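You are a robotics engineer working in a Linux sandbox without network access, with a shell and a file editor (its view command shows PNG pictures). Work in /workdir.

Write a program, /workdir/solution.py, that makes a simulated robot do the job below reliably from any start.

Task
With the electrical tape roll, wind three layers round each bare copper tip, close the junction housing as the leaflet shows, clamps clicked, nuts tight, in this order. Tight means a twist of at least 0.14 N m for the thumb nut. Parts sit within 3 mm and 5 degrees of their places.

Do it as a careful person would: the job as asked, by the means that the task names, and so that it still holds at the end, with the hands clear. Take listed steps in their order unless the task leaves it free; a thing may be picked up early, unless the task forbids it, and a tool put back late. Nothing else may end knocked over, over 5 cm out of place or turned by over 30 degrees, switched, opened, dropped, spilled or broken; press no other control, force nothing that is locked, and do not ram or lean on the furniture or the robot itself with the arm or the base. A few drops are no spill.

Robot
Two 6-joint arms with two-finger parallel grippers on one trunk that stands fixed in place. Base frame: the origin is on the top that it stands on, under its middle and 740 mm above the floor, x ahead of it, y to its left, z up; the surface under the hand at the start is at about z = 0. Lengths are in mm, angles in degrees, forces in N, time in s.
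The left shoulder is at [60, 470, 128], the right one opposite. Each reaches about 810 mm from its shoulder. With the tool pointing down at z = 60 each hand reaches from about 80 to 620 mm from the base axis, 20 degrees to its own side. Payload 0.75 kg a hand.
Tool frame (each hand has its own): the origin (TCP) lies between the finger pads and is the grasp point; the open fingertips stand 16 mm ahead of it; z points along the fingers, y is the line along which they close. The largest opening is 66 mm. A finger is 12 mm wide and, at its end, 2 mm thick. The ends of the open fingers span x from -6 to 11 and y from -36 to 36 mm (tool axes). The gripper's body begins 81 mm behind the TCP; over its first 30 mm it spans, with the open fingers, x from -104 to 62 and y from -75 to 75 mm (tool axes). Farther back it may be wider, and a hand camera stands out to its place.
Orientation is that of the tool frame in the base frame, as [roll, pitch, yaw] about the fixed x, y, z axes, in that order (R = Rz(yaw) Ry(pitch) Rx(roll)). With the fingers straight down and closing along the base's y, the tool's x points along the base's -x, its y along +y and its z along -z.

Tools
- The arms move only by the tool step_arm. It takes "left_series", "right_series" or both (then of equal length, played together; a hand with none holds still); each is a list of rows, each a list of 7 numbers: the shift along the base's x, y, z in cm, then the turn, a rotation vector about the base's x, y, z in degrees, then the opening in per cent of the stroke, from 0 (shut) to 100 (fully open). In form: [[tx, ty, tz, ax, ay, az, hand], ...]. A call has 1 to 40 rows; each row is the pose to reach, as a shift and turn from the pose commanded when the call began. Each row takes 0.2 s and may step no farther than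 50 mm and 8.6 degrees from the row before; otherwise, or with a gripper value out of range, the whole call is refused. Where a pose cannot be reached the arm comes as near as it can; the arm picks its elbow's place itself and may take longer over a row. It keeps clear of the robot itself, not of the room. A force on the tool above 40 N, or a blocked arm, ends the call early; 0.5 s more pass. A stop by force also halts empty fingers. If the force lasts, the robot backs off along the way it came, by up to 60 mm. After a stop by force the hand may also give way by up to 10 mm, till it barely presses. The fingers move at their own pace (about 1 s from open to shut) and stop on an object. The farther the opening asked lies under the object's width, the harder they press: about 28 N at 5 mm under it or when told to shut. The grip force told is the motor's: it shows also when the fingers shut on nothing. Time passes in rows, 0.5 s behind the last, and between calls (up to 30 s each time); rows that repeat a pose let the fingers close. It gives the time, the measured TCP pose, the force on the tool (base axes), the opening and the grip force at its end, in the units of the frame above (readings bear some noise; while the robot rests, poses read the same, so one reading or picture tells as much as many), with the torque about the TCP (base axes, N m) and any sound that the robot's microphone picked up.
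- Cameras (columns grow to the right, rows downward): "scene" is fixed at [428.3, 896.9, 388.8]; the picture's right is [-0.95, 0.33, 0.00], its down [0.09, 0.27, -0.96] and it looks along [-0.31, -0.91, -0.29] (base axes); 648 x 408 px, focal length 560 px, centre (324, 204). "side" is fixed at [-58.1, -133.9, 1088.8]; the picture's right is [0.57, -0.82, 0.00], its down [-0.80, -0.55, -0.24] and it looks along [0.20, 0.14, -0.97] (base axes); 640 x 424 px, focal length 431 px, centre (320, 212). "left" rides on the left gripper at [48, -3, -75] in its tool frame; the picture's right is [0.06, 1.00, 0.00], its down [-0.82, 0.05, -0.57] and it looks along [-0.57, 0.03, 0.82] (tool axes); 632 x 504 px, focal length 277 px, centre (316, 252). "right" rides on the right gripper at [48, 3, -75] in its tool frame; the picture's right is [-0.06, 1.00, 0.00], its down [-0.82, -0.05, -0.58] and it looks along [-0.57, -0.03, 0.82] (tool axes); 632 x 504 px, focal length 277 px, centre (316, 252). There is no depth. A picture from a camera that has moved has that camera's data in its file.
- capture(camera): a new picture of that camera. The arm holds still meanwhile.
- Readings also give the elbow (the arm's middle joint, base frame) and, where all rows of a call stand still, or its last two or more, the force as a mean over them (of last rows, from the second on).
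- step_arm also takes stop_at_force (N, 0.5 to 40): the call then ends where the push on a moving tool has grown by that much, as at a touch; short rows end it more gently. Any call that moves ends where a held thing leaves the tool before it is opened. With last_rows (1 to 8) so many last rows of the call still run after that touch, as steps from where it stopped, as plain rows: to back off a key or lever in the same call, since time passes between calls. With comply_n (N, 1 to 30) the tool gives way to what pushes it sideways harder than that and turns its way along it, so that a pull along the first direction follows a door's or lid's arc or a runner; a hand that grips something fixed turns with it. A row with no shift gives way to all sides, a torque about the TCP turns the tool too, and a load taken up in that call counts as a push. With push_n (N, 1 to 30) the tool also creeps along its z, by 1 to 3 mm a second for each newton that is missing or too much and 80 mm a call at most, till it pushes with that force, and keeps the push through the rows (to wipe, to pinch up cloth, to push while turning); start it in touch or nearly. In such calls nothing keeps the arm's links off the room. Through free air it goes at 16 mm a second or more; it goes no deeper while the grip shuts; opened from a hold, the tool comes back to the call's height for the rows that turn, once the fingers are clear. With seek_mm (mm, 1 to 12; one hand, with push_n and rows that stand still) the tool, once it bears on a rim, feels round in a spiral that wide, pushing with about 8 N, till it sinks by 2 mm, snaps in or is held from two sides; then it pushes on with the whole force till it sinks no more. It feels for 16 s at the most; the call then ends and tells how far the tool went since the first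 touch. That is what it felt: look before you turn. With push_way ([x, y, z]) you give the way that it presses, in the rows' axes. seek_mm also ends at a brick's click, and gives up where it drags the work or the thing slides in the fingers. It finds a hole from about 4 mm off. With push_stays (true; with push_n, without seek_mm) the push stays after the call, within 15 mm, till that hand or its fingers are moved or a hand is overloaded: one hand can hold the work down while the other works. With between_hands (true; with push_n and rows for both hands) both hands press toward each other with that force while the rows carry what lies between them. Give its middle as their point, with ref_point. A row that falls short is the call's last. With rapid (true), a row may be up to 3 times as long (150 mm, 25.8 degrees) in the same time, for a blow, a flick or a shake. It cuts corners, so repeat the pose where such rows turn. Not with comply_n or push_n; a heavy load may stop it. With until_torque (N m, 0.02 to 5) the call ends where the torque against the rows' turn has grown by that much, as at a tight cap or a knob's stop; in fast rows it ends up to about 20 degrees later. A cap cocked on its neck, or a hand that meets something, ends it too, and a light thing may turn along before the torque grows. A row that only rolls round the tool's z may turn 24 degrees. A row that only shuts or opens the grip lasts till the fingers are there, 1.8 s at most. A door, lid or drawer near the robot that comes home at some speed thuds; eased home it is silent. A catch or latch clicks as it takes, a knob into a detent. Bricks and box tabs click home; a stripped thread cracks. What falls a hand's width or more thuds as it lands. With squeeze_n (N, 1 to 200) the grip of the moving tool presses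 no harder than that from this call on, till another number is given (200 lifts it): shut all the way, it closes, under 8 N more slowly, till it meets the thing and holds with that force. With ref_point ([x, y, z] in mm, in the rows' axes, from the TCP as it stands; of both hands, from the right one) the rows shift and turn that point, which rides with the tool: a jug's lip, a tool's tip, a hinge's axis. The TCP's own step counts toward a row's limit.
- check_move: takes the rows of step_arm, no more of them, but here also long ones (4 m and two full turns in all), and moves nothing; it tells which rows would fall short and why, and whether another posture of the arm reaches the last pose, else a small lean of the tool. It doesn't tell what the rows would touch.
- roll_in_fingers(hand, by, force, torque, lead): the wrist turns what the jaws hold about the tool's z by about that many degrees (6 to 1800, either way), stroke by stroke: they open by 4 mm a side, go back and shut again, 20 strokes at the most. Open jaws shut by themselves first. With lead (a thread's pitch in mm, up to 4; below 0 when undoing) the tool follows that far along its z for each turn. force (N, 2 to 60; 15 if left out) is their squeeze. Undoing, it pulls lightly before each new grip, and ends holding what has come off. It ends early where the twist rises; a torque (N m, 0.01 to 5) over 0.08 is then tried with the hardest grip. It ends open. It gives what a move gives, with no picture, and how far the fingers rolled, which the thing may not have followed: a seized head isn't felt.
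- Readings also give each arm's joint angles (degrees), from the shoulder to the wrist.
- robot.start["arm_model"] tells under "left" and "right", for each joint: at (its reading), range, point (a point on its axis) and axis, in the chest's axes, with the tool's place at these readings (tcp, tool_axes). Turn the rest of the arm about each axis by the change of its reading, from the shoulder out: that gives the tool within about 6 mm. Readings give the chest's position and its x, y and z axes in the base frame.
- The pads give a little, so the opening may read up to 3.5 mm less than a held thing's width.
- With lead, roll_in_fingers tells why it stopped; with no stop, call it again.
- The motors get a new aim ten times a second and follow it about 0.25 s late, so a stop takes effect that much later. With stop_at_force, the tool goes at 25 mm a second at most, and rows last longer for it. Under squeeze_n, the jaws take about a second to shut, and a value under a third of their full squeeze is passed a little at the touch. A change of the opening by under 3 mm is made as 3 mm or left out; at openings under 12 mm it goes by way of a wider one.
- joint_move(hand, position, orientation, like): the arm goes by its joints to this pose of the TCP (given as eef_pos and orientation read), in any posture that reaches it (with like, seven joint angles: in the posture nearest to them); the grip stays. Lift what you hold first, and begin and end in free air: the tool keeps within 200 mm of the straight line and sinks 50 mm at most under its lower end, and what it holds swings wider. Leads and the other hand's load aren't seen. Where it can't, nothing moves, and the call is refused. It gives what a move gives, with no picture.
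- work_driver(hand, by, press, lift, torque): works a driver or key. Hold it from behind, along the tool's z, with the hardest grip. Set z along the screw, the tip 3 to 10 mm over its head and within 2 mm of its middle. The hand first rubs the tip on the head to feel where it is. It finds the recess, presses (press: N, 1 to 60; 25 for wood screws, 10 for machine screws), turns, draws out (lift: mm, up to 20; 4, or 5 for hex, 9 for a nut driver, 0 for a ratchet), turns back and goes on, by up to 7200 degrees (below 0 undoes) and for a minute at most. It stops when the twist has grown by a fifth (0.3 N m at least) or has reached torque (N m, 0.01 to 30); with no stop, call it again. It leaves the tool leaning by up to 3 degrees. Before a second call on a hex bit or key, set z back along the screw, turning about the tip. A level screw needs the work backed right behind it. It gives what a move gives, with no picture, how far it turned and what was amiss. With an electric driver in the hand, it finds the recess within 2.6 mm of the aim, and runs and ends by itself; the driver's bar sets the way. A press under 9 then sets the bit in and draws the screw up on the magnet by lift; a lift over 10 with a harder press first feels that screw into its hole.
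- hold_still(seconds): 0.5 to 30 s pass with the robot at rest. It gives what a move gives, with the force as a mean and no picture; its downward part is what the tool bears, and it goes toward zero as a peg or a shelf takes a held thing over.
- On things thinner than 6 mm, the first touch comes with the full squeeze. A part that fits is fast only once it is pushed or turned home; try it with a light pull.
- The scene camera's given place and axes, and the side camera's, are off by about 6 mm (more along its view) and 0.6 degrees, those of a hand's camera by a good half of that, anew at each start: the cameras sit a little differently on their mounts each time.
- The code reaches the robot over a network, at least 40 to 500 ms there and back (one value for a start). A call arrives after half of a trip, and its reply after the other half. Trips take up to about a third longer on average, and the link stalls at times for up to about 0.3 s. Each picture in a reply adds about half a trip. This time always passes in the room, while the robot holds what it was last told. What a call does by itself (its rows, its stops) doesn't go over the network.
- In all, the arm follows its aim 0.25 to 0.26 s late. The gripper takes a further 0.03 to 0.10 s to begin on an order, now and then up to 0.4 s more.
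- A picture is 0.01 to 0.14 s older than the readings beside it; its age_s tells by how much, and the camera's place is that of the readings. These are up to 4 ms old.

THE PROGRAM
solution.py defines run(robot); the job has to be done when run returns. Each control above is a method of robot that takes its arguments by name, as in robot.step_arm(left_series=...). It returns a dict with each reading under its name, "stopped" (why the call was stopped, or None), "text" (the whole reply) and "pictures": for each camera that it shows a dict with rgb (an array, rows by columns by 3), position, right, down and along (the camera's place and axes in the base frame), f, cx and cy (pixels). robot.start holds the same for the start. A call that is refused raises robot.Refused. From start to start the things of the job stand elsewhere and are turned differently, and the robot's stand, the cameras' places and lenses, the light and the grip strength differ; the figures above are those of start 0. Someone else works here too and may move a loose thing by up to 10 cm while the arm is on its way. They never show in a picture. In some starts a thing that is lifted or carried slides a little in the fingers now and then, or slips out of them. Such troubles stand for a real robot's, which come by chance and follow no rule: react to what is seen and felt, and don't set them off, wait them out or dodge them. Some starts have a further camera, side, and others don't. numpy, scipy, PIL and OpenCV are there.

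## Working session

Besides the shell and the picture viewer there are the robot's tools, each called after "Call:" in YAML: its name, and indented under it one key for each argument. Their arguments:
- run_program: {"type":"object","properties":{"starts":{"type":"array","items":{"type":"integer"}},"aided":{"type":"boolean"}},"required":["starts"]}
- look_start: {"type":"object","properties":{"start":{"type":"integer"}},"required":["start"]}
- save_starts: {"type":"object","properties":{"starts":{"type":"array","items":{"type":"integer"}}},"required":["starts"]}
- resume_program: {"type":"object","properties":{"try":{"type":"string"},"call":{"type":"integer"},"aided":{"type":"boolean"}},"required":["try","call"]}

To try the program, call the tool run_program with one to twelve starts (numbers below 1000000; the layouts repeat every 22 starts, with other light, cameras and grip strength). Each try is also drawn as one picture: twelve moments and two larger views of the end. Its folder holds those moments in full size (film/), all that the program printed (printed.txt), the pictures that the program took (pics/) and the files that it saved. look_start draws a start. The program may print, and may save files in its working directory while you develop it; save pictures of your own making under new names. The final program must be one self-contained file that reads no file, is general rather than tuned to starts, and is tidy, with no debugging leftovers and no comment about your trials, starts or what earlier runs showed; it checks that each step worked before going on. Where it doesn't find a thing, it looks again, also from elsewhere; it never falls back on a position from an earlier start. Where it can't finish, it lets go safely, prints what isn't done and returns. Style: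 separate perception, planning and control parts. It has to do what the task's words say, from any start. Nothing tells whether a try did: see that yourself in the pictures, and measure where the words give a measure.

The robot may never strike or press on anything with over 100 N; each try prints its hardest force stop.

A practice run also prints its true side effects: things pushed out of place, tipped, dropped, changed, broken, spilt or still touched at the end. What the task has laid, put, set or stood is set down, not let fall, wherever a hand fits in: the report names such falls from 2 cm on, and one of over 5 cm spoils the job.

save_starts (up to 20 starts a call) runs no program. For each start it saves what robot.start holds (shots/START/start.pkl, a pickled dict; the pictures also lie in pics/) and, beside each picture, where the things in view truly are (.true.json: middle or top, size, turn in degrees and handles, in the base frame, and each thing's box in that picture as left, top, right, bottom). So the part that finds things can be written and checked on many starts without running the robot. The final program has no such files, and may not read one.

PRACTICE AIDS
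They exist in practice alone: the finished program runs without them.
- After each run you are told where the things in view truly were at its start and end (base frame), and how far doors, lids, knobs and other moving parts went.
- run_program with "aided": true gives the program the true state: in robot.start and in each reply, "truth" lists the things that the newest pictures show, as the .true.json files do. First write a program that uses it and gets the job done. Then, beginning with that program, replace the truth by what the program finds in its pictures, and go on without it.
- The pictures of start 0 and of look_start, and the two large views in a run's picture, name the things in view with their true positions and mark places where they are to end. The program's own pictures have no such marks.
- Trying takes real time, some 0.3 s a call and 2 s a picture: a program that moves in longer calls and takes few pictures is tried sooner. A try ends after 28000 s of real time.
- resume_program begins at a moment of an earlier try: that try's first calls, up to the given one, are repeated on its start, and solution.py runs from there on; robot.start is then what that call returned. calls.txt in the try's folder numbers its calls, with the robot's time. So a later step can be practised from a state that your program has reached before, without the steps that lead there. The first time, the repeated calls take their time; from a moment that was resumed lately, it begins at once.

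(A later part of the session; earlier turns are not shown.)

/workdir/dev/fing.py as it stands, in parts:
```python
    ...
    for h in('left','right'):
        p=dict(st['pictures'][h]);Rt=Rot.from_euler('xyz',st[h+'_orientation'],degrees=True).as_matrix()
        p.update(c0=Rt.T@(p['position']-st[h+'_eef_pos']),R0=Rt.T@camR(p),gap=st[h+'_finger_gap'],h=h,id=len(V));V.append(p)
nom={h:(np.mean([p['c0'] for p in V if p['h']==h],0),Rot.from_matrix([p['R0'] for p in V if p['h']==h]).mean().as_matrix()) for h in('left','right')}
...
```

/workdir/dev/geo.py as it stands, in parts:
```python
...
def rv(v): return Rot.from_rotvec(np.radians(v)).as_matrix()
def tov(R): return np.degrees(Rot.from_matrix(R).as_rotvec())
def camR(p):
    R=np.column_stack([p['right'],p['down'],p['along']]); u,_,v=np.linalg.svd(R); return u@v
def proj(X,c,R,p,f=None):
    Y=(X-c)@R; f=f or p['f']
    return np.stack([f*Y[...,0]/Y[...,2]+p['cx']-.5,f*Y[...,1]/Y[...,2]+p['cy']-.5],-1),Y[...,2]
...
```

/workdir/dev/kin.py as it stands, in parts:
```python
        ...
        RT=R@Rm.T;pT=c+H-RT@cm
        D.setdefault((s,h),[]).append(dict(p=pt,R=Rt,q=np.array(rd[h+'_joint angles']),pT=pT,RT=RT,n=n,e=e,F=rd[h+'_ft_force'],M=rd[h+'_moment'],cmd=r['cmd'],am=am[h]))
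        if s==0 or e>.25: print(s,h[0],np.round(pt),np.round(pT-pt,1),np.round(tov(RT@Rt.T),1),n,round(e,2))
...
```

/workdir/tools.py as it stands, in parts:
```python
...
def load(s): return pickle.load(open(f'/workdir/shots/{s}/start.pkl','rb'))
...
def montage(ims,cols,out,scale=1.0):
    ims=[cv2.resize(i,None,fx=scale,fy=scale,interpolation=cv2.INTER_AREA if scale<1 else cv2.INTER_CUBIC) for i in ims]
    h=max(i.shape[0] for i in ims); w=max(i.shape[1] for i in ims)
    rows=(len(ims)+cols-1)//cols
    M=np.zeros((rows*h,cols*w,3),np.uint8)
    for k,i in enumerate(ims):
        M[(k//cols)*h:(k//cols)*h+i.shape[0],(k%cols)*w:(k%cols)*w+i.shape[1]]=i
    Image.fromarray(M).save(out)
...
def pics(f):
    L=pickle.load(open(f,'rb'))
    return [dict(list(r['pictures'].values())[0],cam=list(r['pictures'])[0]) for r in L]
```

```bash
cd /workdir; cat > dev/kin2.py <<'EOF'
import sys; sys.path.insert(0,'dev')
from geo import *
np.set_printoptions(suppress=True,linewidth=170)
D=pickle.load(open('dev/kin.pkl','rb'))
J6=[0,1,3,4,5,6]
def fk(am,q):
    R=np.eye(3);t=np.zeros(3);ax=[];pt=[]
    for i,j in enumerate(J6):
        a=np.array(am['axis'][j]);a/=np.linalg.norm(a);p=np.array(am['point'][j])+[0,0,128]
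        ax.append(R@a);pt.append(R@p+t)
        Q=rv(a*(q[i]-am['at'][j]));t=t+R@(p-Q@p);R=R@Q
    T=np.array(am['tool_axes']).T;u,_,v=np.linalg.svd(T)
    return R@(np.array(am['tcp'])+[0,0,128])+t,R@u@v,np.array(ax),np.array(pt)
def jac(am,q):
    p,R,ax,pt=fk(am,q);return np.vstack([np.cross(ax,p-pt).T*np.pi/180,ax.T])
def ik(am,q,p,R):
    q=q.copy()
    for _ in range(8):
        a,b,_,_=fk(am,q);q+=np.linalg.solve(jac(am,q),np.r_[p-a,tov(R@b.T)])
    return q
if __name__=='__main__':
  for key,L in D.items():
    L=[d for d in L if d['n']>250 and d['e']<.36]
    am=L[0]['am'];E=[];Q=[]
    for d in L:
        q=d['q'][J6];a,b,_,_=fk(am,q);d['m']=np.r_[a-d['p'],tov(b@d['R'].T)]
        q1=ik(am,q,d['p'],d['R']);q2=ik(am,q,d['pT'],d['RT']);qc=ik(am,q,*d['cmd']);E.append(q2-q1);Q.append(q1);d['lag']=q1-qc
    E=np.array(E);print(key,'model',np.round(np.abs([d['m'] for d in L]).max(0),1),'mean',np.round(E.mean(0),2),'sd',np.round(E.std(0),2))
    if key in[(0,'left'),(4,'right')]:
        for e,q,d in zip(E,Q,L): print(np.round(q).astype(int),np.round(e,2),np.round(d['lag'],2))
EOF
python3 dev/kin2.py; python3 - <<'EOF'
import sys; sys.path.insert(0,'dev')
from kin2 import *
MV,hy,am=pickle.load(open('runs/005_start0/mv.pkl','rb'))
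i=MV.index('fr');j=MV.index('end')
for h,p,R,rd in MV[i+1:j][:55:1]:
    q=np.array(rd[h+'_joint angles'])[J6];pm=np.array(rd[h+'_eef_pos']);Rm=Rot.from_euler('xyz',rd[h+'_orientation'],degrees=True).as_matrix()
    q1=ik(am[h],q,pm,Rm);qc=ik(am[h],q,p,R)
    print((p-[180,150,80]).astype(int),np.round(pm-[180,150,80],1),np.round(q1-qc,2),rd[h+'_ft_force'])
EOF
```

```text
(0, 'left') model [0.5 0.6 0.4 0.1 0.1 0.1] mean [ 0.62  1.52 -1.7  -4.7   2.55 -2.92] sd [0.49 0.51 1.06 0.41 0.71 0.71]
[ 62  33  46  15 114  26] [ 1.59  2.77 -4.68 -5.49  4.22 -1.42] [-0.48 -0.33  1.31  0.04 -0.74  0.66]
[ 71  37  44   6 111  18] [ 1.07  2.31 -3.55 -5.08  3.49 -2.17] [-0.16 -0.31  1.32  0.32 -0.49  0.23]
[73 11 80  3 86 61] [ 0.21  1.83 -2.34 -4.23  3.21 -3.3 ] [-0.12  0.68  0.49 -0.25 -0.52 -0.32]
[ 79  -1 103  -5  65  29] [ 0.81  1.27 -1.22 -4.86  2.41 -2.54] [-0.24  0.56  0.08  0.42 -0.02  0.01]
[84 -1 91 -9 88 71] [ 0.53  1.   -1.03 -4.84  2.12 -2.98] [ 0.11 -0.3   0.72 -0.61  0.07  0.05]
[ 69   2 100   4  74  52] [ 0.58  1.42 -1.57 -4.7   2.76 -2.83] [ 0.47 -0.81  0.06 -0.57  0.14  0.59]
[ 86  -6  99 -13  79  45] [ 0.05  1.07 -1.29 -4.23  2.26 -3.67] [-0.08  0.6   0.29  0.08  0.26  0.45]
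[67 21 75  7 95 41] [ 1.15  1.7  -2.27 -5.32  3.13 -2.1 ] [ 0.47 -0.9   1.18 -0.29 -0.92  0.64]
[77 13 88 -5 83 34] [ 0.45  1.38 -1.81 -4.55  2.84 -3.11] [-0.3   0.68  0.45  0.32 -0.42  0.04]
[65 18 71 13 94 45] [ 1.15  1.59 -2.07 -5.18  2.84 -1.98] [ 0.34 -0.34  1.22 -0.51 -0.46 -0.43]
[ 84  26  59 -12 107 -19] [ 0.67  1.87 -2.71 -4.87  3.22 -3.08] [-0.52  0.26 -0.26  0.93  0.39  0.24]
[ 78 -24 116  -4  69   4] [ 0.33  1.   -0.49 -4.59  1.63 -3.12] [-0.05  0.14 -0.27  0.71  0.56 -0.93]
[ 77 -14 107  -3  76   4] [ 0.24  1.14 -0.88 -4.41  2.   -3.18] [ 0.2  -0.72  1.06  0.6  -0.2  -0.27]
[81  6 92 -8 80 -8] [ 0.67  1.27 -1.5  -4.76  2.6  -2.95] [-0.49 -0.4   0.93  0.91  0.02 -0.09]
[ 82   6  88 -11  90 -24] [ 0.59  1.42 -1.75 -4.74  2.75 -2.99] [-0.75  0.43  0.52  1.09  0.31 -0.37]
[ 43 -14 133  10  48 -33] [ 0.85  1.91 -1.27 -4.4   1.86 -2.87] [-0.37 -0.88 -0.34  1.12  1.36 -0.96]
[ 84 -33 147  -8  51  28] [-0.75  0.62 -0.14 -4.14  1.43 -4.71] [-0.6  -1.61  0.22  0.36  0.61 -1.15]
[ 38 -27 155  47  39 -87] [ 0.77  2.1  -0.72 -3.89  1.57 -3.85] [-0.83 -1.1  -0.31 -0.25  1.98  0.32]
[ 70   5 114   1  60 -20] [ 0.81  1.12 -0.99 -5.1   2.13 -2.55] [-0.22 -0.91  0.47  0.74  0.14 -0.39]
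(0, 'right') model [0.5 0.4 0.5 0.1 0.1 0.1] mean [ 2.03  0.07  0.08 -1.5  -2.27  1.26] sd [0.64 0.57 0.48 0.43 0.42 0.75]
(4, 'left') model [0.6 0.2 0.7 0.1 0.1 0.1] mean [ 2.7   0.39 -1.01 -3.58 -1.39  2.34] sd [0.52 0.72 1.2  0.39 0.89 0.65]
(4, 'right') model [0.5 0.3 0.4 0.1 0.1 0.1] mean [-2.14 -0.08 -0.68  2.32  2.29 -1.94] sd [0.56 0.47 0.49 0.35 0.47 0.7 ]
[ 75 -16 119  -4  66  52] [-2.45 -0.17 -0.66  2.63  2.35 -2.42] [-0.03 -2.01  1.7   0.22  0.25  0.43]
[ 82  16  82 -10  93 -20] [-1.6   0.05 -0.83  2.02  2.35 -1.39] [-0.92 -0.32  0.11  1.49  1.07 -0.66]
[ 84   3 101 -13  73  68] [-1.76 -0.62  0.01  2.07  1.46 -1.69] [-0.12 -0.12  0.44  0.09 -0.2  -0.15]
[ 73 -22 120  -1  66  17] [-2.16 -0.25 -0.4   2.47  2.08 -1.89] [-0.09 -0.21 -0.48  0.93  0.62 -0.81]
[ 67 -14 110   5  76  40] [-2.81  0.56 -1.38  2.84  3.13 -2.5 ] [ 0.18 -1.21  0.91  0.24  0.12 -0.46]
[79  7 81 -5 96 14] [-2.18  0.44 -1.52  2.49  2.83 -1.87] [-0.76 -0.31  0.05  1.2   0.61 -0.18]
[ 78 -27 117  -5  74   2] [-2.7  -0.33 -0.34  2.78  1.93 -2.47] [-0.77  0.58 -1.25  1.48  0.92 -1.07]
[ 70  -6 101   1  81 -24] [-2.03  0.3  -1.12  2.24  2.76 -1.75] [-0.88 -0.32  0.25  1.35  1.44 -1.05]
[62 13 86 12 91 28] [-1.68  0.8  -1.54  1.97  3.04 -1.05] [ 0.12 -0.98  1.35  0.37 -0.06 -0.34]
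[ 85 -11 112 -12  68  27] [-2.16 -0.32 -0.53  2.56  2.04 -2.14] [-0.51 -0.21 -0.48  1.58  0.46 -1.28]
[ 57   1  93  12  92 -12] [-1.4   0.35 -1.25  1.58  2.75 -1.01] [-0.73 -0.23  0.2   1.19  0.94 -0.46]
[ 64  -5 102   9  78  52] [-2.04  0.3  -0.96  2.19  2.65 -1.55] [-0.44  0.14 -0.21  0.08  0.04 -0.14]
[ 76   0 102  -5  75 -22] [-1.8  -0.1  -0.48  2.19  2.05 -1.7 ] [-0.99 -0.17 -0.94  1.56  1.73 -0.86]
[ 80  -3 101  -6  74  73] [-2.01 -0.36 -0.31  2.31  1.92 -1.89] [-0.05  0.11  0.85 -0.29  0.   -0.22]
[ 80  16  70  -4 100  94] [-1.86 -0.27 -0.4   2.12  1.91 -1.48] [ 0.6  -0.56  0.81 -0.95  0.2  -0.2 ]
[ 85  -5 106 -13  78  74] [-1.95 -0.55 -0.13  2.1   1.67 -1.84] [ 0.17 -0.17 -0.5   0.01  0.78  0.34]
[ 80 -47 153  -5  59  22] [-3.93 -1.22 -0.04  3.04  2.32 -4.26] [-2.68 -2.65 -0.76  2.    2.41 -3.86]
[ 66  -3 123   1  60 -25] [-1.92  0.01 -0.38  2.21  1.93 -1.99] [-0.94 -1.27 -0.54  1.4   1.81 -1.65]
(9, 'left') model [0.6 0.3 0.5 0.1 0.1 0.1] mean [-0.12  0.16 -0.8   0.11  0.77  0.15] sd [0.28 0.33 0.47 0.3  0.34 0.35]
(9, 'right') model [0.3 0.5 0.7 0.1 0.1 0.1] mean [ 0.81  0.3  -0.61 -1.31 -0.27  4.06] sd [0.29 0.26 0.42 0.26 0.3  0.36]
[0 0 0] [-1.9  1.6 -2.4] [-0.28  0.23  0.23  0.94  0.18 -0.63] [1.6, -5.3, -1.3]
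[2 0 0] [-0.2  2.5 -2.3] [-0.27  0.12  0.35  0.9   0.26 -0.6 ] [1.4, -4.4, -1.5]
[4 0 0] [ 0.7  2.9 -2.3] [-0.18  0.01  0.49  1.    0.27 -0.55] [0.8, -2.8, -0.3]
[6 0 0] [ 2.3  3.8 -2.4] [-0.17 -0.14  0.72  0.99  0.2  -0.54] [-0.1, -1.7, -1.0]
[8 0 0] [ 3.2  4.3 -2.4] [-0.01 -0.24  0.84  0.95  0.27 -0.36] [-1.0, -0.7, -1.6]
[10  0  0] [ 5.   5.3 -2.4] [-0.04 -0.4   1.06  0.94  0.22 -0.39] [-1.3, 3.3, -1.7]
[14  0  0] [ 8.6  5.8 -1.7] [-0.04 -0.63  1.2   0.98  0.22 -0.41] [-1.9, 3.5, -1.1]
[10  0  0] [ 8.6  5.7 -1.6] [-0.65 -0.36  0.83  0.98  0.33 -1.01] [-0.4, 2.0, -0.1]
[6 0 0] [ 5.6  4.6 -1.3] [-0.73 -0.16  0.51  0.98  0.45 -1.1 ] [0.1, 0.1, -0.6]
[2 0 0] [ 2.3  3.1 -1.5] [-0.69  0.1   0.2   0.89  0.44 -1.02] [1.9, -3.7, -0.1]
[-2  0  0] [-1.3  2.7 -2.4] [-0.77  0.35  0.08  0.96  0.43 -1.13] [1.6, -5.0, 0.1]
[-6  0  0] [-4.9  2.9 -3.4] [-0.85  0.42  0.2   0.97  0.23 -1.22] [2.8, -4.4, -1.0]
[-10   0   0] [-10.    3.2  -3. ] [-0.64  0.25  0.34  0.88  0.22 -0.96] [2.4, -5.2, -0.8]
[-14   0   0] [-13.5   2.7  -2.6] [-0.71  0.25  0.25  0.93  0.2  -1.06] [1.9, -5.4, -0.4]
[-10   0   0] [-13.5   2.9  -2.6] [-0.06  0.06  0.5   0.89  0.24 -0.39] [-0.1, -1.4, -1.4]
[-6  0  0] [-9.9  4.2 -2.5] [-0.08 -0.18  0.78  0.88  0.2  -0.3 ] [-0.5, -0.3, -2.1]
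[-2  0  0] [-6.7  5.7 -2.5] [-0.1  -0.44  1.13  0.98  0.17 -0.37] [-1.3, 2.5, -0.9]
[2 0 0] [-2.9  6.5 -2.1] [-0.09 -0.69  1.36  0.9   0.06 -0.42] [-1.8, 4.4, -0.8]
[0 0 0] [-2.9  6.4 -2.1] [-0.39 -0.56  1.19  0.9   0.1  -0.72] [-1.3, 3.2, -1.4]
[0 2 0] [-2.9  6.4 -2.1] [-0.27 -0.24  0.78  0.9   0.2  -0.61] [0.1, -0.2, -0.3]
[0 4 0] [-2.9  6.4 -2.1] [-0.15  0.08  0.37  0.9   0.29 -0.49] [-0.1, -1.9, -0.4]
[0 6 0] [-3.1  6.7 -2.6] [-0.08  0.4   0.06  1.01  0.31 -0.46] [1.3, -5.7, -0.4]
[0 8 0] [-2.8  8.8 -3.2] [-0.13  0.46  0.12  1.01  0.19 -0.52] [1.3, -6.0, -0.7]
[ 0 10  0] [-2.6 10.9 -3. ] [-0.15  0.5   0.03  0.96  0.34 -0.51] [1.5, -5.4, -1.2]
[ 0 14  0] [-2.1 14.3 -2.3] [-0.21  0.51 -0.12  1.    0.4  -0.6 ] [1.1, -5.3, -0.3]
[ 0 10  0] [-2.1 14.2 -2.4] [-0.46 -0.1   0.67  1.    0.22 -0.84] [-0.2, -1.2, -0.4]
[0 6 0] [-1.5 12.9 -0.5] [-0.68 -0.75  1.08  0.93  0.33 -1.03] [-0.9, 4.9, -0.2]
[0 2 0] [-0.6  9.2 -1.1] [-0.86 -0.75  1.21  0.98  0.09 -1.23] [-0.6, 5.5, -0.5]
[ 0 -2  0] [-0.9  5.  -1.1] [-0.76 -0.68  1.13  0.94  0.19 -1.11] [-1.0, 4.8, -1.0]
[ 0 -6  0] [-1.  1. -1.] [-0.73 -0.7   1.14  0.94  0.2  -1.08] [-0.7, 4.4, -0.6]
[  0 -10   0] [-0.3 -2.6 -1.5] [-0.86 -0.68  1.23  0.94  0.09 -1.2 ] [-0.9, 4.5, -0.7]
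[  0 -14   0] [ 0.3 -7.  -1.6] [-0.91 -0.57  1.12  0.94  0.09 -1.25] [-1.5, 5.7, -0.2]
[  0 -10   0] [-0.2 -7.8 -0.9] [-0.54  0.02  0.18  0.87  0.31 -0.85] [2.6, -3.6, 0.0]
[ 0 -6  0] [-1.8 -4.1 -3.1] [-0.32  0.38  0.18  0.97  0.29 -0.68] [1.6, -5.0, -0.9]
[ 0 -2  0] [-2.8 -1.  -2.5] [-0.12  0.41  0.01  0.97  0.43 -0.48] [1.8, -6.3, -0.9]
[0 2 0] [-2.7  2.6 -2.5] [-0.11  0.49 -0.07  0.97  0.45 -0.47] [1.7, -5.1, -0.6]
[0 0 0] [-2.7  2.7 -2.5] [-0.24  0.15  0.36  0.97  0.35 -0.6 ] [1.4, -4.7, -0.7]
[0 0 2] [-2.9  3.7 -2.4] [-0.26  0.35  0.52  0.95  0.31 -0.6 ] [0.9, -1.9, -1.0]
[0 0 4] [-3.2  4.3 -2.6] [-0.26  0.57  0.72  0.97  0.11 -0.61] [0.7, -0.9, -1.6]
[0 0 6] [-3.6  5.5 -0.7] [-0.27  0.35  1.01  0.97  0.03 -0.61] [-0.1, -2.0, -3.8]
[0 0 8] [-4.   6.1 -0.2] [-0.25  0.5   1.16  0.99 -0.03 -0.61] [-0.3, 0.5, -3.5]
[ 0  0 10] [-3.8  5.9  3.2] [-0.25  0.46  0.9   0.95  0.36 -0.57] [0.1, 0.8, -3.8]
[ 0  0 14] [-3.8  6.   6.5] [-0.28  0.43  1.08  0.98  0.11 -0.61] [-0.2, 0.1, -4.3]
[ 0  0 10] [-3.3  4.3  6.7] [-0.23  0.11  0.59  0.94  0.48 -0.54] [0.2, -1.2, -1.3]
[0 0 6] [-2.3  1.8  6.5] [-0.22 -0.22  0.19  0.91  0.45 -0.53] [1.1, -3.0, 0.6]
[0 0 2] [-1.9  0.5  5.5] [-0.2  -0.58 -0.    0.9   0.46 -0.52] [0.4, -2.6, 2.8]
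[ 0  0 -2] [-2.1  0.6  2.2] [-0.19 -0.74  0.05  0.95  0.47 -0.55] [0.1, -0.6, 2.1]
[ 0  0 -6] [-1.8  0.6 -2.1] [-0.24 -0.7   0.06  0.95  0.42 -0.61] [0.0, -1.1, 2.1]
[  0   0 -10] [-2.   0.6 -6.2] [-0.21 -0.71  0.1   0.96  0.39 -0.59] [0.2, -0.4, 2.3]
[  0   0 -14] [ -1.8   0.5 -10.4] [-0.25 -0.72  0.16  1.01  0.25 -0.58] [0.6, -1.1, 2.8]
[  0   0 -10] [ -2.5   2.2 -10.5] [-0.2  -0.33  0.55  0.91 -0.03 -0.56] [-0.4, -1.5, -0.1]
[ 0  0 -6] [ -3.5   4.6 -10.3] [-0.2   0.05  0.89  0.94  0.01 -0.57] [-0.9, -0.8, -3.0]
[ 0  0 -2] [-4.   6.3 -9.5] [-0.21  0.43  1.11  0.91  0.05 -0.55] [-0.9, 2.0, -4.4]
[0 0 2] [-3.9  6.2 -5.4] [-0.25  0.5   0.99  0.96  0.22 -0.6 ] [-1.1, 0.2, -3.5]
[0 0 0] [-3.8  5.6 -5.1] [-0.2   0.31  0.73  0.9   0.54 -0.52] [0.5, -1.1, -3.0]
```

```bash
cd /workdir; cat > dev/kin3.py <<'EOF'
import sys; sys.path.insert(0,'dev')
from kin2 import *
def skew(v): return np.array([[0,-v[2],v[1]],[v[2],0,-v[0]],[-v[1],v[0],0]])
def feats(d,use):
    am=d['am'];q=ik(am,d['q'][J6],d['p'],d['R']);p,R,ax,pt=fk(am,q);J=jac(am,q);k=np.pi/180;F=[]
    if 'j' in use: F.append(J*2)
    if 'b' in use:
        B=np.eye(6);B[:3,3:]=-skew(p-(pt[0]-[0,0,80]))*k;F.append(B*[4,4,3,1,1,1])
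    if 't' in use:
        B=np.zeros((6,6));B[:3,:3]=R;B[3:,3:]=R;F.append(B*[1.5,1.5,1.5,.7,.7,.7])
    if 'T' in use:
        B=np.eye(6);F.append(B*[5,5,5,3,3,3])
    com=[((pt[1]+pt[2])/2,1,1),(pt[3],.9,2),((pt[5]+p)/2*.5+pt[5]*.5,.9,5)]
    tau=np.array([sum(np.dot(ax[i],np.cross(c-pt[i],[0,0,-9.81*m])) for c,m,l in com if l>=i) for i in range(6)])/1000
    if 'g' in use: F.append(J*tau*np.array([0,.3,.5,2,2,2]))
    if 'l' in use:
        qc=ik(am,q,*d['cmd']);F.append(J*(q-qc)*.3)
    if 'f' in use:
        t=J.T@np.r_[np.array(d['F'])/1000/k,d['M']];F.append(J*t*np.array([.1,.1,.1,.3,.3,.3]))
    if 's' in use: F+= [J*np.sin(q*k)*.7,J*np.cos(q*k)*.7]
    if 'S' in use: F+= [J*np.sin(2*q*k)*.3,J*np.cos(2*q*k)*.3]
    if 'L' in use:
        F.append(np.array([np.r_[(b-a)/np.linalg.norm(b-a),0,0,0] for a,b in((pt[1],pt[2]),(pt[2],pt[4]))]).T*2)
    if 'G' in use: F.append(J*np.tanh(tau/.05)*.5)
    return np.hstack(F)
sd=np.array([.6,.6,.6,.15,.15,.15])
for use in('j','T','jb','jt','jT','jg','jgG','jbt','jbtg','jbtgl','jbtgf','jbtgL','jbtgs','jbtgsS','jbtgsSG','jbtgsSGlfL'):
    out=[];W=[]
    for key,L in D.items():
        L=[d for d in L if d['n']>250 and d['e']<.29]
        A=np.array([feats(d,use)/sd[:,None] for d in L]);y=np.array([np.r_[d['pT']-d['p'],tov(d['RT']@d['R'].T)]/sd for d in L]);E=[]
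        for i in range(len(L)):
            a=np.delete(A,i,0).reshape(-1,A.shape[2]);b=np.delete(y,i,0).ravel();w=np.linalg.solve(a.T@a+np.eye(a.shape[1]),a.T@b);E.append((y[i]-A[i]@w)*sd)
        out.append(np.array(E));W.append(w)
    E=np.vstack(out);print(use,np.round(np.sqrt((E**2).mean(0)),2),np.round(np.median(np.abs(E),0),2))
    if use in('jbtg',): print(np.round(W,1))
EOF
python3 dev/kin3.py
```

```text
j [1.45 1.22 1.29 0.32 0.34 0.15] [0.97 0.58 0.62 0.16 0.23 0.09]
T [1.97 1.08 2.1  0.49 0.48 0.61] [1.08 0.74 1.11 0.23 0.24 0.25]
jb [1.03 0.72 1.12 0.24 0.33 0.11] [0.62 0.4  0.6  0.16 0.18 0.06]
jt [1.29 1.15 1.26 0.32 0.33 0.12] [0.9  0.47 0.73 0.16 0.22 0.08]
jT [0.93 0.77 1.09 0.23 0.32 0.12] [0.54 0.42 0.57 0.14 0.2  0.06]
jg [1.46 1.19 1.28 0.36 0.34 0.15] [0.92 0.55 0.77 0.19 0.23 0.09]
jgG [1.47 1.19 1.29 0.37 0.35 0.15] [0.92 0.54 0.76 0.19 0.23 0.1 ]
jbt [0.99 0.66 1.12 0.25 0.34 0.1 ] [0.51 0.32 0.58 0.15 0.2  0.06]
jbtg [1.04 0.7  1.21 0.26 0.33 0.11] [0.54 0.31 0.56 0.15 0.19 0.06]
[[ 0.7 -0.1  0.5 -2.5  1.  -0.7  2.1 -1.   0.6  0.3  0.1 -0.4 -0.1 -0.2 -0.3  0.1  0.   0.2  0.   0.  -0.2  0.3  0.1  0. ]
 [ 0.2  0.6  0.2 -0.4 -1.6 -0.2 -1.5  0.1  0.4  0.6 -0.6  0.1 -0.4  0.7 -1.8 -0.   0.2 -0.1  0.   0.  -0.1  0.  -0.1 -0. ]
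 [ 0.6 -0.2 -2.3 -1.7 -0.5  0.5 -2.  -0.3 -0.2  0.8  0.1 -0.3 -0.1  0.1 -0.5  0.5 -0.1 -0.2  0.   0.1  1.5  0.1 -0.1  0. ]
 [-0.3 -0.5 -0.1  0.8  0.7 -0.2  1.  -0.3  0.4 -0.3  0.7 -0.1 -0.4  0.3 -1.9 -0.2  0.2 -0.1  0.   0.1  0.3 -0.1 -0.1 -0. ]
 [-0.1 -0.5  0.4 -0.2  0.1  0.1 -0.6 -0.3  0.3  0.4  0.5  0.  -0.2 -0.  -0.9  0.1  0.  -0.   0.   0.1 -0.3  0.   0.  -0. ]
 [ 0.2 -0.  -0.3 -0.6 -0.5  1.7 -0.5 -0.3  0.6 -0.3  0.   0.1 -0.5  0.3 -0.9 -0.   0.1  0.6  0.   0.   0.2 -0.1  0.   0. ]]
jbtgl [3.25 0.74 1.77 0.3  0.95 0.95] [0.54 0.4  0.54 0.13 0.19 0.07]
jbtgf [1.04 0.74 1.17 0.26 0.33 0.11] [0.54 0.38 0.66 0.16 0.19 0.07]
jbtgL [1.01 0.64 1.13 0.26 0.33 0.1 ] [0.55 0.27 0.56 0.14 0.17 0.06]
jbtgs [0.98 0.56 1.18 0.28 0.34 0.11] [0.59 0.26 0.52 0.14 0.18 0.07]
jbtgsS [0.99 0.56 1.21 0.28 0.34 0.11] [0.59 0.27 0.51 0.14 0.19 0.08]
jbtgsSG [1.   0.56 1.21 0.3  0.34 0.11] [0.59 0.26 0.51 0.15 0.18 0.07]
jbtgsSGlfL [1.83 2.93 2.83 0.58 0.35 0.96] [0.55 0.36 0.59 0.12 0.18 0.08]
```

```bash
cd /workdir; cat >> dev/geo.py <<'EOF'
def rect(p,c,R,z,x0,x1,y0,y1,s=6,T=np.eye(3),o=np.zeros(3),gamma=1,tick=10):
    xs,ys=np.meshgrid(np.arange(x0,x1,1/s),np.arange(y0,y1,1/s));X=np.stack([xs,ys,0*xs+z],-1)@T.T+o
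    im=cv2.remap((255*(p['rgb']/255.)**gamma).astype(np.uint8),*proj(X,c,R,p)[0].astype(np.float32).transpose(2,0,1),cv2.INTER_CUBIC)
    for v in range(int(np.ceil(x0/tick))*tick,x1,tick): k=int((v-x0)*s);cv2.line(im,(k,0),(k,10),(0,255,255));cv2.putText(im,str(v),(k-8,22),0,.4,(0,255,255))
    for v in range(int(np.ceil(y0/tick))*tick,y1,tick): k=int((v-y0)*s);cv2.line(im,(0,k),(10,k),(0,255,255));cv2.putText(im,str(v),(12,k+4),0,.4,(0,255,255))
    return im
EOF
python3 - <<'EOF'
import sys; sys.path.insert(0,'dev')
from geo import *
P=pics('runs/004_start0/log.pkl')
DOWN=np.diag([-1.,1,-1])
p=P[37];R=rv([1.5,-2,1])@camR(p);c=p['position']+[-8,5,0]
Rt=rv([3.7,-3.7,-4])@DOWN;o=np.array([255,135,170.])
T=Rt@np.array([[1,0,0],[0,0,1],[0,1,0.]])
a=rect(p,c,R,0,-140,110,-230,40,2.5,T,o,.5,20)
p=P[38];Rt=rv([3.7,-3.7,-4])@rv([0,0,-90])@DOWN;T=Rt@np.array([[0,0,1],[1,0,0],[0,1,0.]])
b=rect(p,c,R,0,-125,125,-230,40,2.5,T,o,.5,20)
ims=[a,b]
def silh(s,cam,plane,o,x0,x1,y0,y1,sc):
    p=load(s)['pictures'][cam]
    T=np.array([[1,0,0],[0,0,1],[0,-1,0.]]) if plane=='xz' else np.array([[0,0,1],[1,0,0],[0,-1,0.]]) if plane=='yz' else np.eye(3)
    return rect(p,p['position'],camR(p),0,x0,x1,y0,y1,sc,T,np.array(o,float),.6,50)
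ims+=[silh(7,'scene','xz',(0,0,0),-250,170,-420,30,1.5),silh(9,'side','xz',(0,0,0),-400,170,-600,30,1.05),silh(10,'side','xy',(0,0,0),-250,450,-700,0,.9),silh(0,'side','xy',(0,0,0),-250,450,0,700,.9)]
montage(ims,3,'pics/m1.png')
EOF
```

```text
(no output)
```

View /workdir/pics/m1.png

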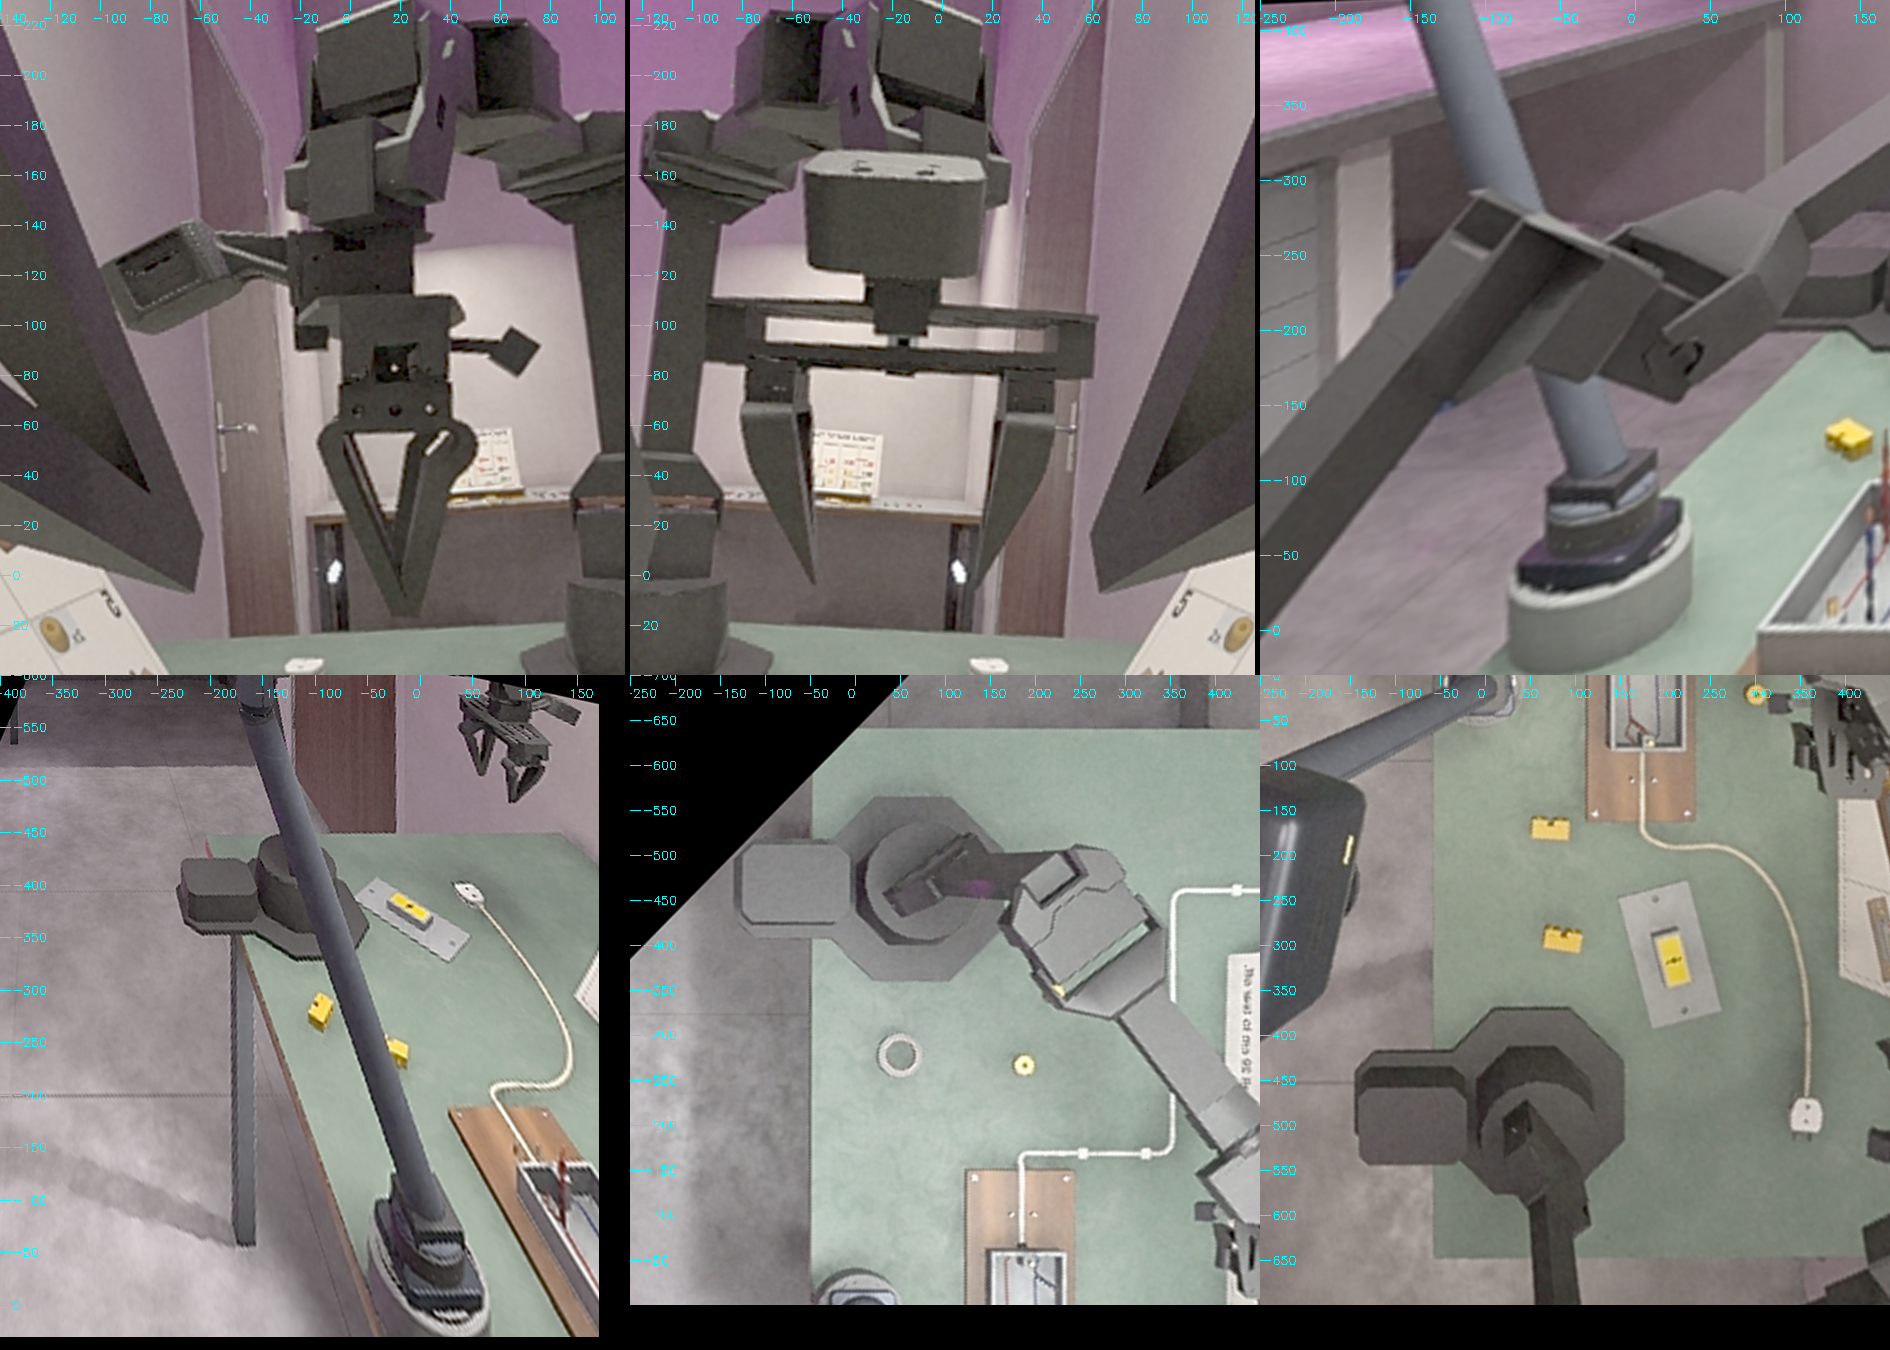

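```bash
cd /workdir; cat > dev/fric.py <<'EOF'
import sys; sys.path.insert(0,'dev')
from geo import *
np.set_printoptions(suppress=True,linewidth=170)
L1,L2,L3=305.94,300.,199.7
def Ry(a): return rv([0,a,0])
def Rz(a): return rv([0,0,a])
def ik(S,p,R):
    w=p-L3*R[:,2]-S;t=np.degrees(np.arctan2(w[1],w[0]));r=np.hypot(w[0],w[1]);d=np.linalg.norm(w)
    b=np.degrees(np.arccos(np.clip((d*d-L1*L1-L2*L2)/(2*L1*L2),-1,1)));a=np.degrees(np.arctan2(r,w[2])-np.arctan2(L2*np.sin(np.radians(b)),L1+L2*np.cos(np.radians(b))))
    M=(Rz(t)@Ry(a+b)).T@R
    return np.r_[t,a,b,Rot.from_matrix(M).as_euler('ZYZ',degrees=True)]
def fk(S,q):
    A=Rz(q[0]);B=A@Ry(q[1]);C=B@Ry(q[2]);D=C@Rz(q[3]);E=D@Ry(q[4]);R=E@Rz(q[5])
    e=S+L1*B[:,2];w=e+L2*C[:,2];p=w+L3*R[:,2]
    ax=np.array([[0,0,1],A[:,1],A[:,1],C[:,2],D[:,1],R[:,2]]);pt=np.array([S,S,e,w,w,w])
    return p,R,ax,pt
def jac(S,q):
    p,R,ax,pt=fk(S,q);return np.vstack([np.cross(ax,p-pt).T*np.pi/180,ax.T])
def grav(S,q):
    p,R,ax,pt=fk(S,q);com=[((pt[1]+pt[2])/2,.8,1),((pt[2]+pt[3])/2,.75,2),(pt[3]+R[:,2]*80,.9,5)]
    return np.array([sum(np.dot(ax[i],np.cross(c-pt[i],[0,0,-9.81*m])) for c,m,l in com if l>=i) for i in range(6)])/1000
if __name__=='__main__':
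 for s in(0,4,9):
  MV,hy,am=pickle.load(open(f'runs/005_start{s}/mv.pkl','rb'))
  for hand,sg in(('left',1),('right',-1)):
    S=np.array([60,470*sg,128.]);prev=None;A=[];y=[];W=[];TT=[]
    for m in MV:
        if isinstance(m,str) or m[0]!=hand: continue
        h,p,R,rd=m;pm=np.array(rd[h+'_eef_pos']);Rm=Rot.from_euler('xyz',rd[h+'_orientation'],degrees=True).as_matrix()
        q=ik(S,pm,Rm);qc=ik(S,p,R);J=jac(S,q);Ji=np.linalg.inv(J);g=grav(S,q)
        tau=J.T@np.r_[np.array(rd[h+'_ft_force'])/1000*180/np.pi,rd[h+'_moment']]
        if prev is not None and np.abs(q-qc).max()<6:
            d=q-prev
            for i in range(6):
                if abs(d[i])>.35:
                    r=np.zeros(30);r[:6]=Ji[i];r[6+i]=g[i];r[12+i]=-np.sign(d[i]);r[18+i]=-np.sign(d[i])*abs(g[i]);r[24+i]=1;A.append(r);y.append(q[i]-qc[i]);W.append(i)
            TT.append((q-qc,tau,Ji))
        prev=q
    A=np.array(A);y=np.array(y);W=np.array(W);pr=np.r_[[.01]*3,[.03]*3,[.5]*6,[.01]*6,[1]*6,[1]*6]
    w=np.ones(len(y))
    for _ in range(5):
        x=np.linalg.solve(A.T@(A*w[:,None])+np.diag(pr**2),A.T@(w*y));r=y-A@x;w=1/(1+(r/.2)**2)
    print(s,hand,'off',np.round(x[:6],1),'g',np.round(x[6:12],2),'\n   band',np.round(x[12:18],2),'load',np.round(x[18:24],2),'c',np.round(x[24:],2),'\n   res',[round(float(1.48*np.median(np.abs(r[W==i]))),2) for i in range(6)])
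    l=np.array([t[0]-t[2]@x[:6] for t in TT]);T=np.array([t[1] for t in TT]);o=[]
    for i in range(6):
        k=np.polyfit(l[:,i],T[:,i],1);o.append((round(float(k[0]),3),round(float(k[1]),2),round(float(np.std(T[:,i]-np.polyval(k,l[:,i]))/abs(k[0])),2)))
    print('   stiff',o)
EOF
python3 dev/fric.py
```

```text
0 left off [-1.3  1.9  3.8 -0.5  0.5 -0.1] g [ 0.    0.16  0.09  0.12  0.08 -0.  ] 
   band [ 0.24  0.35  0.83 -0.17  0.11  0.32] load [ 0.    0.04 -0.11  0.03 -0.03 -0.  ] c [-0.03 -0.04 -0.01  0.3  -0.02 -0.04] 
   res [0.31, 0.14, 0.16, 0.47, 0.21, 0.18]
   stiff [(0.08, 0.01, 2.75), (0.399, -0.11, 1.3), (2.658, -0.74, 0.27), (0.074, -0.0, 1.95), (-0.616, -0.16, 1.25), (0.04, 0.0, 1.65)]
0 right off [-2.2 -3.7  4.3 -0.4  1.4  0.1] g [ 0.    0.09 -0.02  0.15 -0.23  0.  ] 
   band [ 0.2  -0.04  1.2  -0.09 -0.16 -0.18] load [ 0.    0.1  -0.19  0.03 -0.05 -0.  ] c [-0.18 -0.3  -0.1  -0.22  0.02  0.12] 
   res [0.42, 0.3, 0.27, 0.94, 1.02, 0.49]
   stiff [(0.182, 0.01, 1.18), (0.18, 0.17, 2.9), (1.876, 0.24, 0.5), (0.022, -0.05, 7.23), (-0.138, -0.03, 5.51), (0.015, -0.01, 3.63)]
4 left off [ 1.1  4.9  2.2 -0.5 -0.2 -1.6] g [ 0.   -0.02  0.   -0.01  0.01  0.  ] 
   band [-0.91  0.85  0.4  -0.14 -0.06 -2.7 ] load [ 0.  0.  0. -0. -0. -0.] c [-0.   -0.    0.   -0.02 -0.02 -0.  ] 
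   res [0.21, 0.0, 0.0, 0.02, 0.02, 0.23]
   stiff [(0.482, 0.58, 0.23), (0.717, 0.19, 0.16), (2.093, 0.21, 0.07), (0.25, 0.14, 0.51), (-0.151, -0.03, 0.6), (-0.094, -0.22, 0.13)]
4 right off [ 0.6 -4.1  7.1  0.5  0.8 -0.2] g [ 0.    0.21  0.05  0.15 -0.21  0.  ] 
   band [ 0.34  0.02  0.72 -0.05  0.07 -0.11] load [ 0.    0.11 -0.06  0.03 -0.07 -0.  ] c [ 0.2  -0.16 -0.11 -0.26 -0.01  0.13] 
   res [0.33, 0.3, 0.25, 0.88, 0.52, 0.48]
   stiff [(0.073, -0.03, 3.04), (0.156, 0.04, 2.96), (1.587, -0.07, 0.59), (0.03, -0.05, 5.42), (-0.007, 0.03, 94.58), (0.005, -0.02, 12.52)]
9 left off [-0.5 -0.8  3.2 -0.8  0.  -0.1] g [ 0.    0.14  0.15  0.05  0.29 -0.  ] 
   band [ 0.16  0.13  0.67 -0.05  0.1   0.14] load [ 0.    0.07 -0.06  0.01 -0.03 -0.  ] c [ 0.13 -0.19 -0.    0.28  0.14  0.09] 
   res [0.44, 0.21, 0.26, 0.51, 0.17, 0.34]
   stiff [(0.041, -0.01, 4.99), (0.241, 0.04, 2.12), (2.319, -1.06, 0.33), (0.042, -0.01, 3.62), (-0.525, 0.03, 1.39), (0.023, -0.01, 2.36)]
9 right off [ 1.4  1.   8.3  1.4 -0.5 -0.1] g [ 0.    0.21  0.19  0.   -0.05  0.  ] 
   band [ 0.27 -0.13  0.11  0.12  0.17 -0.11] load [ 0.    0.15  0.11  0.01 -0.01 -0.  ] c [-0.07  0.07 -0.01 -0.26 -0.01 -0.03] 
   res [0.39, 0.2, 0.24, 0.81, 0.24, 0.5]
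   stiff [(0.139, 0.01, 1.7), (0.237, -0.08, 1.95), (2.156, -1.21, 0.34), (-0.021, -0.04, 7.11), (-0.336, -0.03, 2.18), (0.023, -0.01, 2.48)]
```

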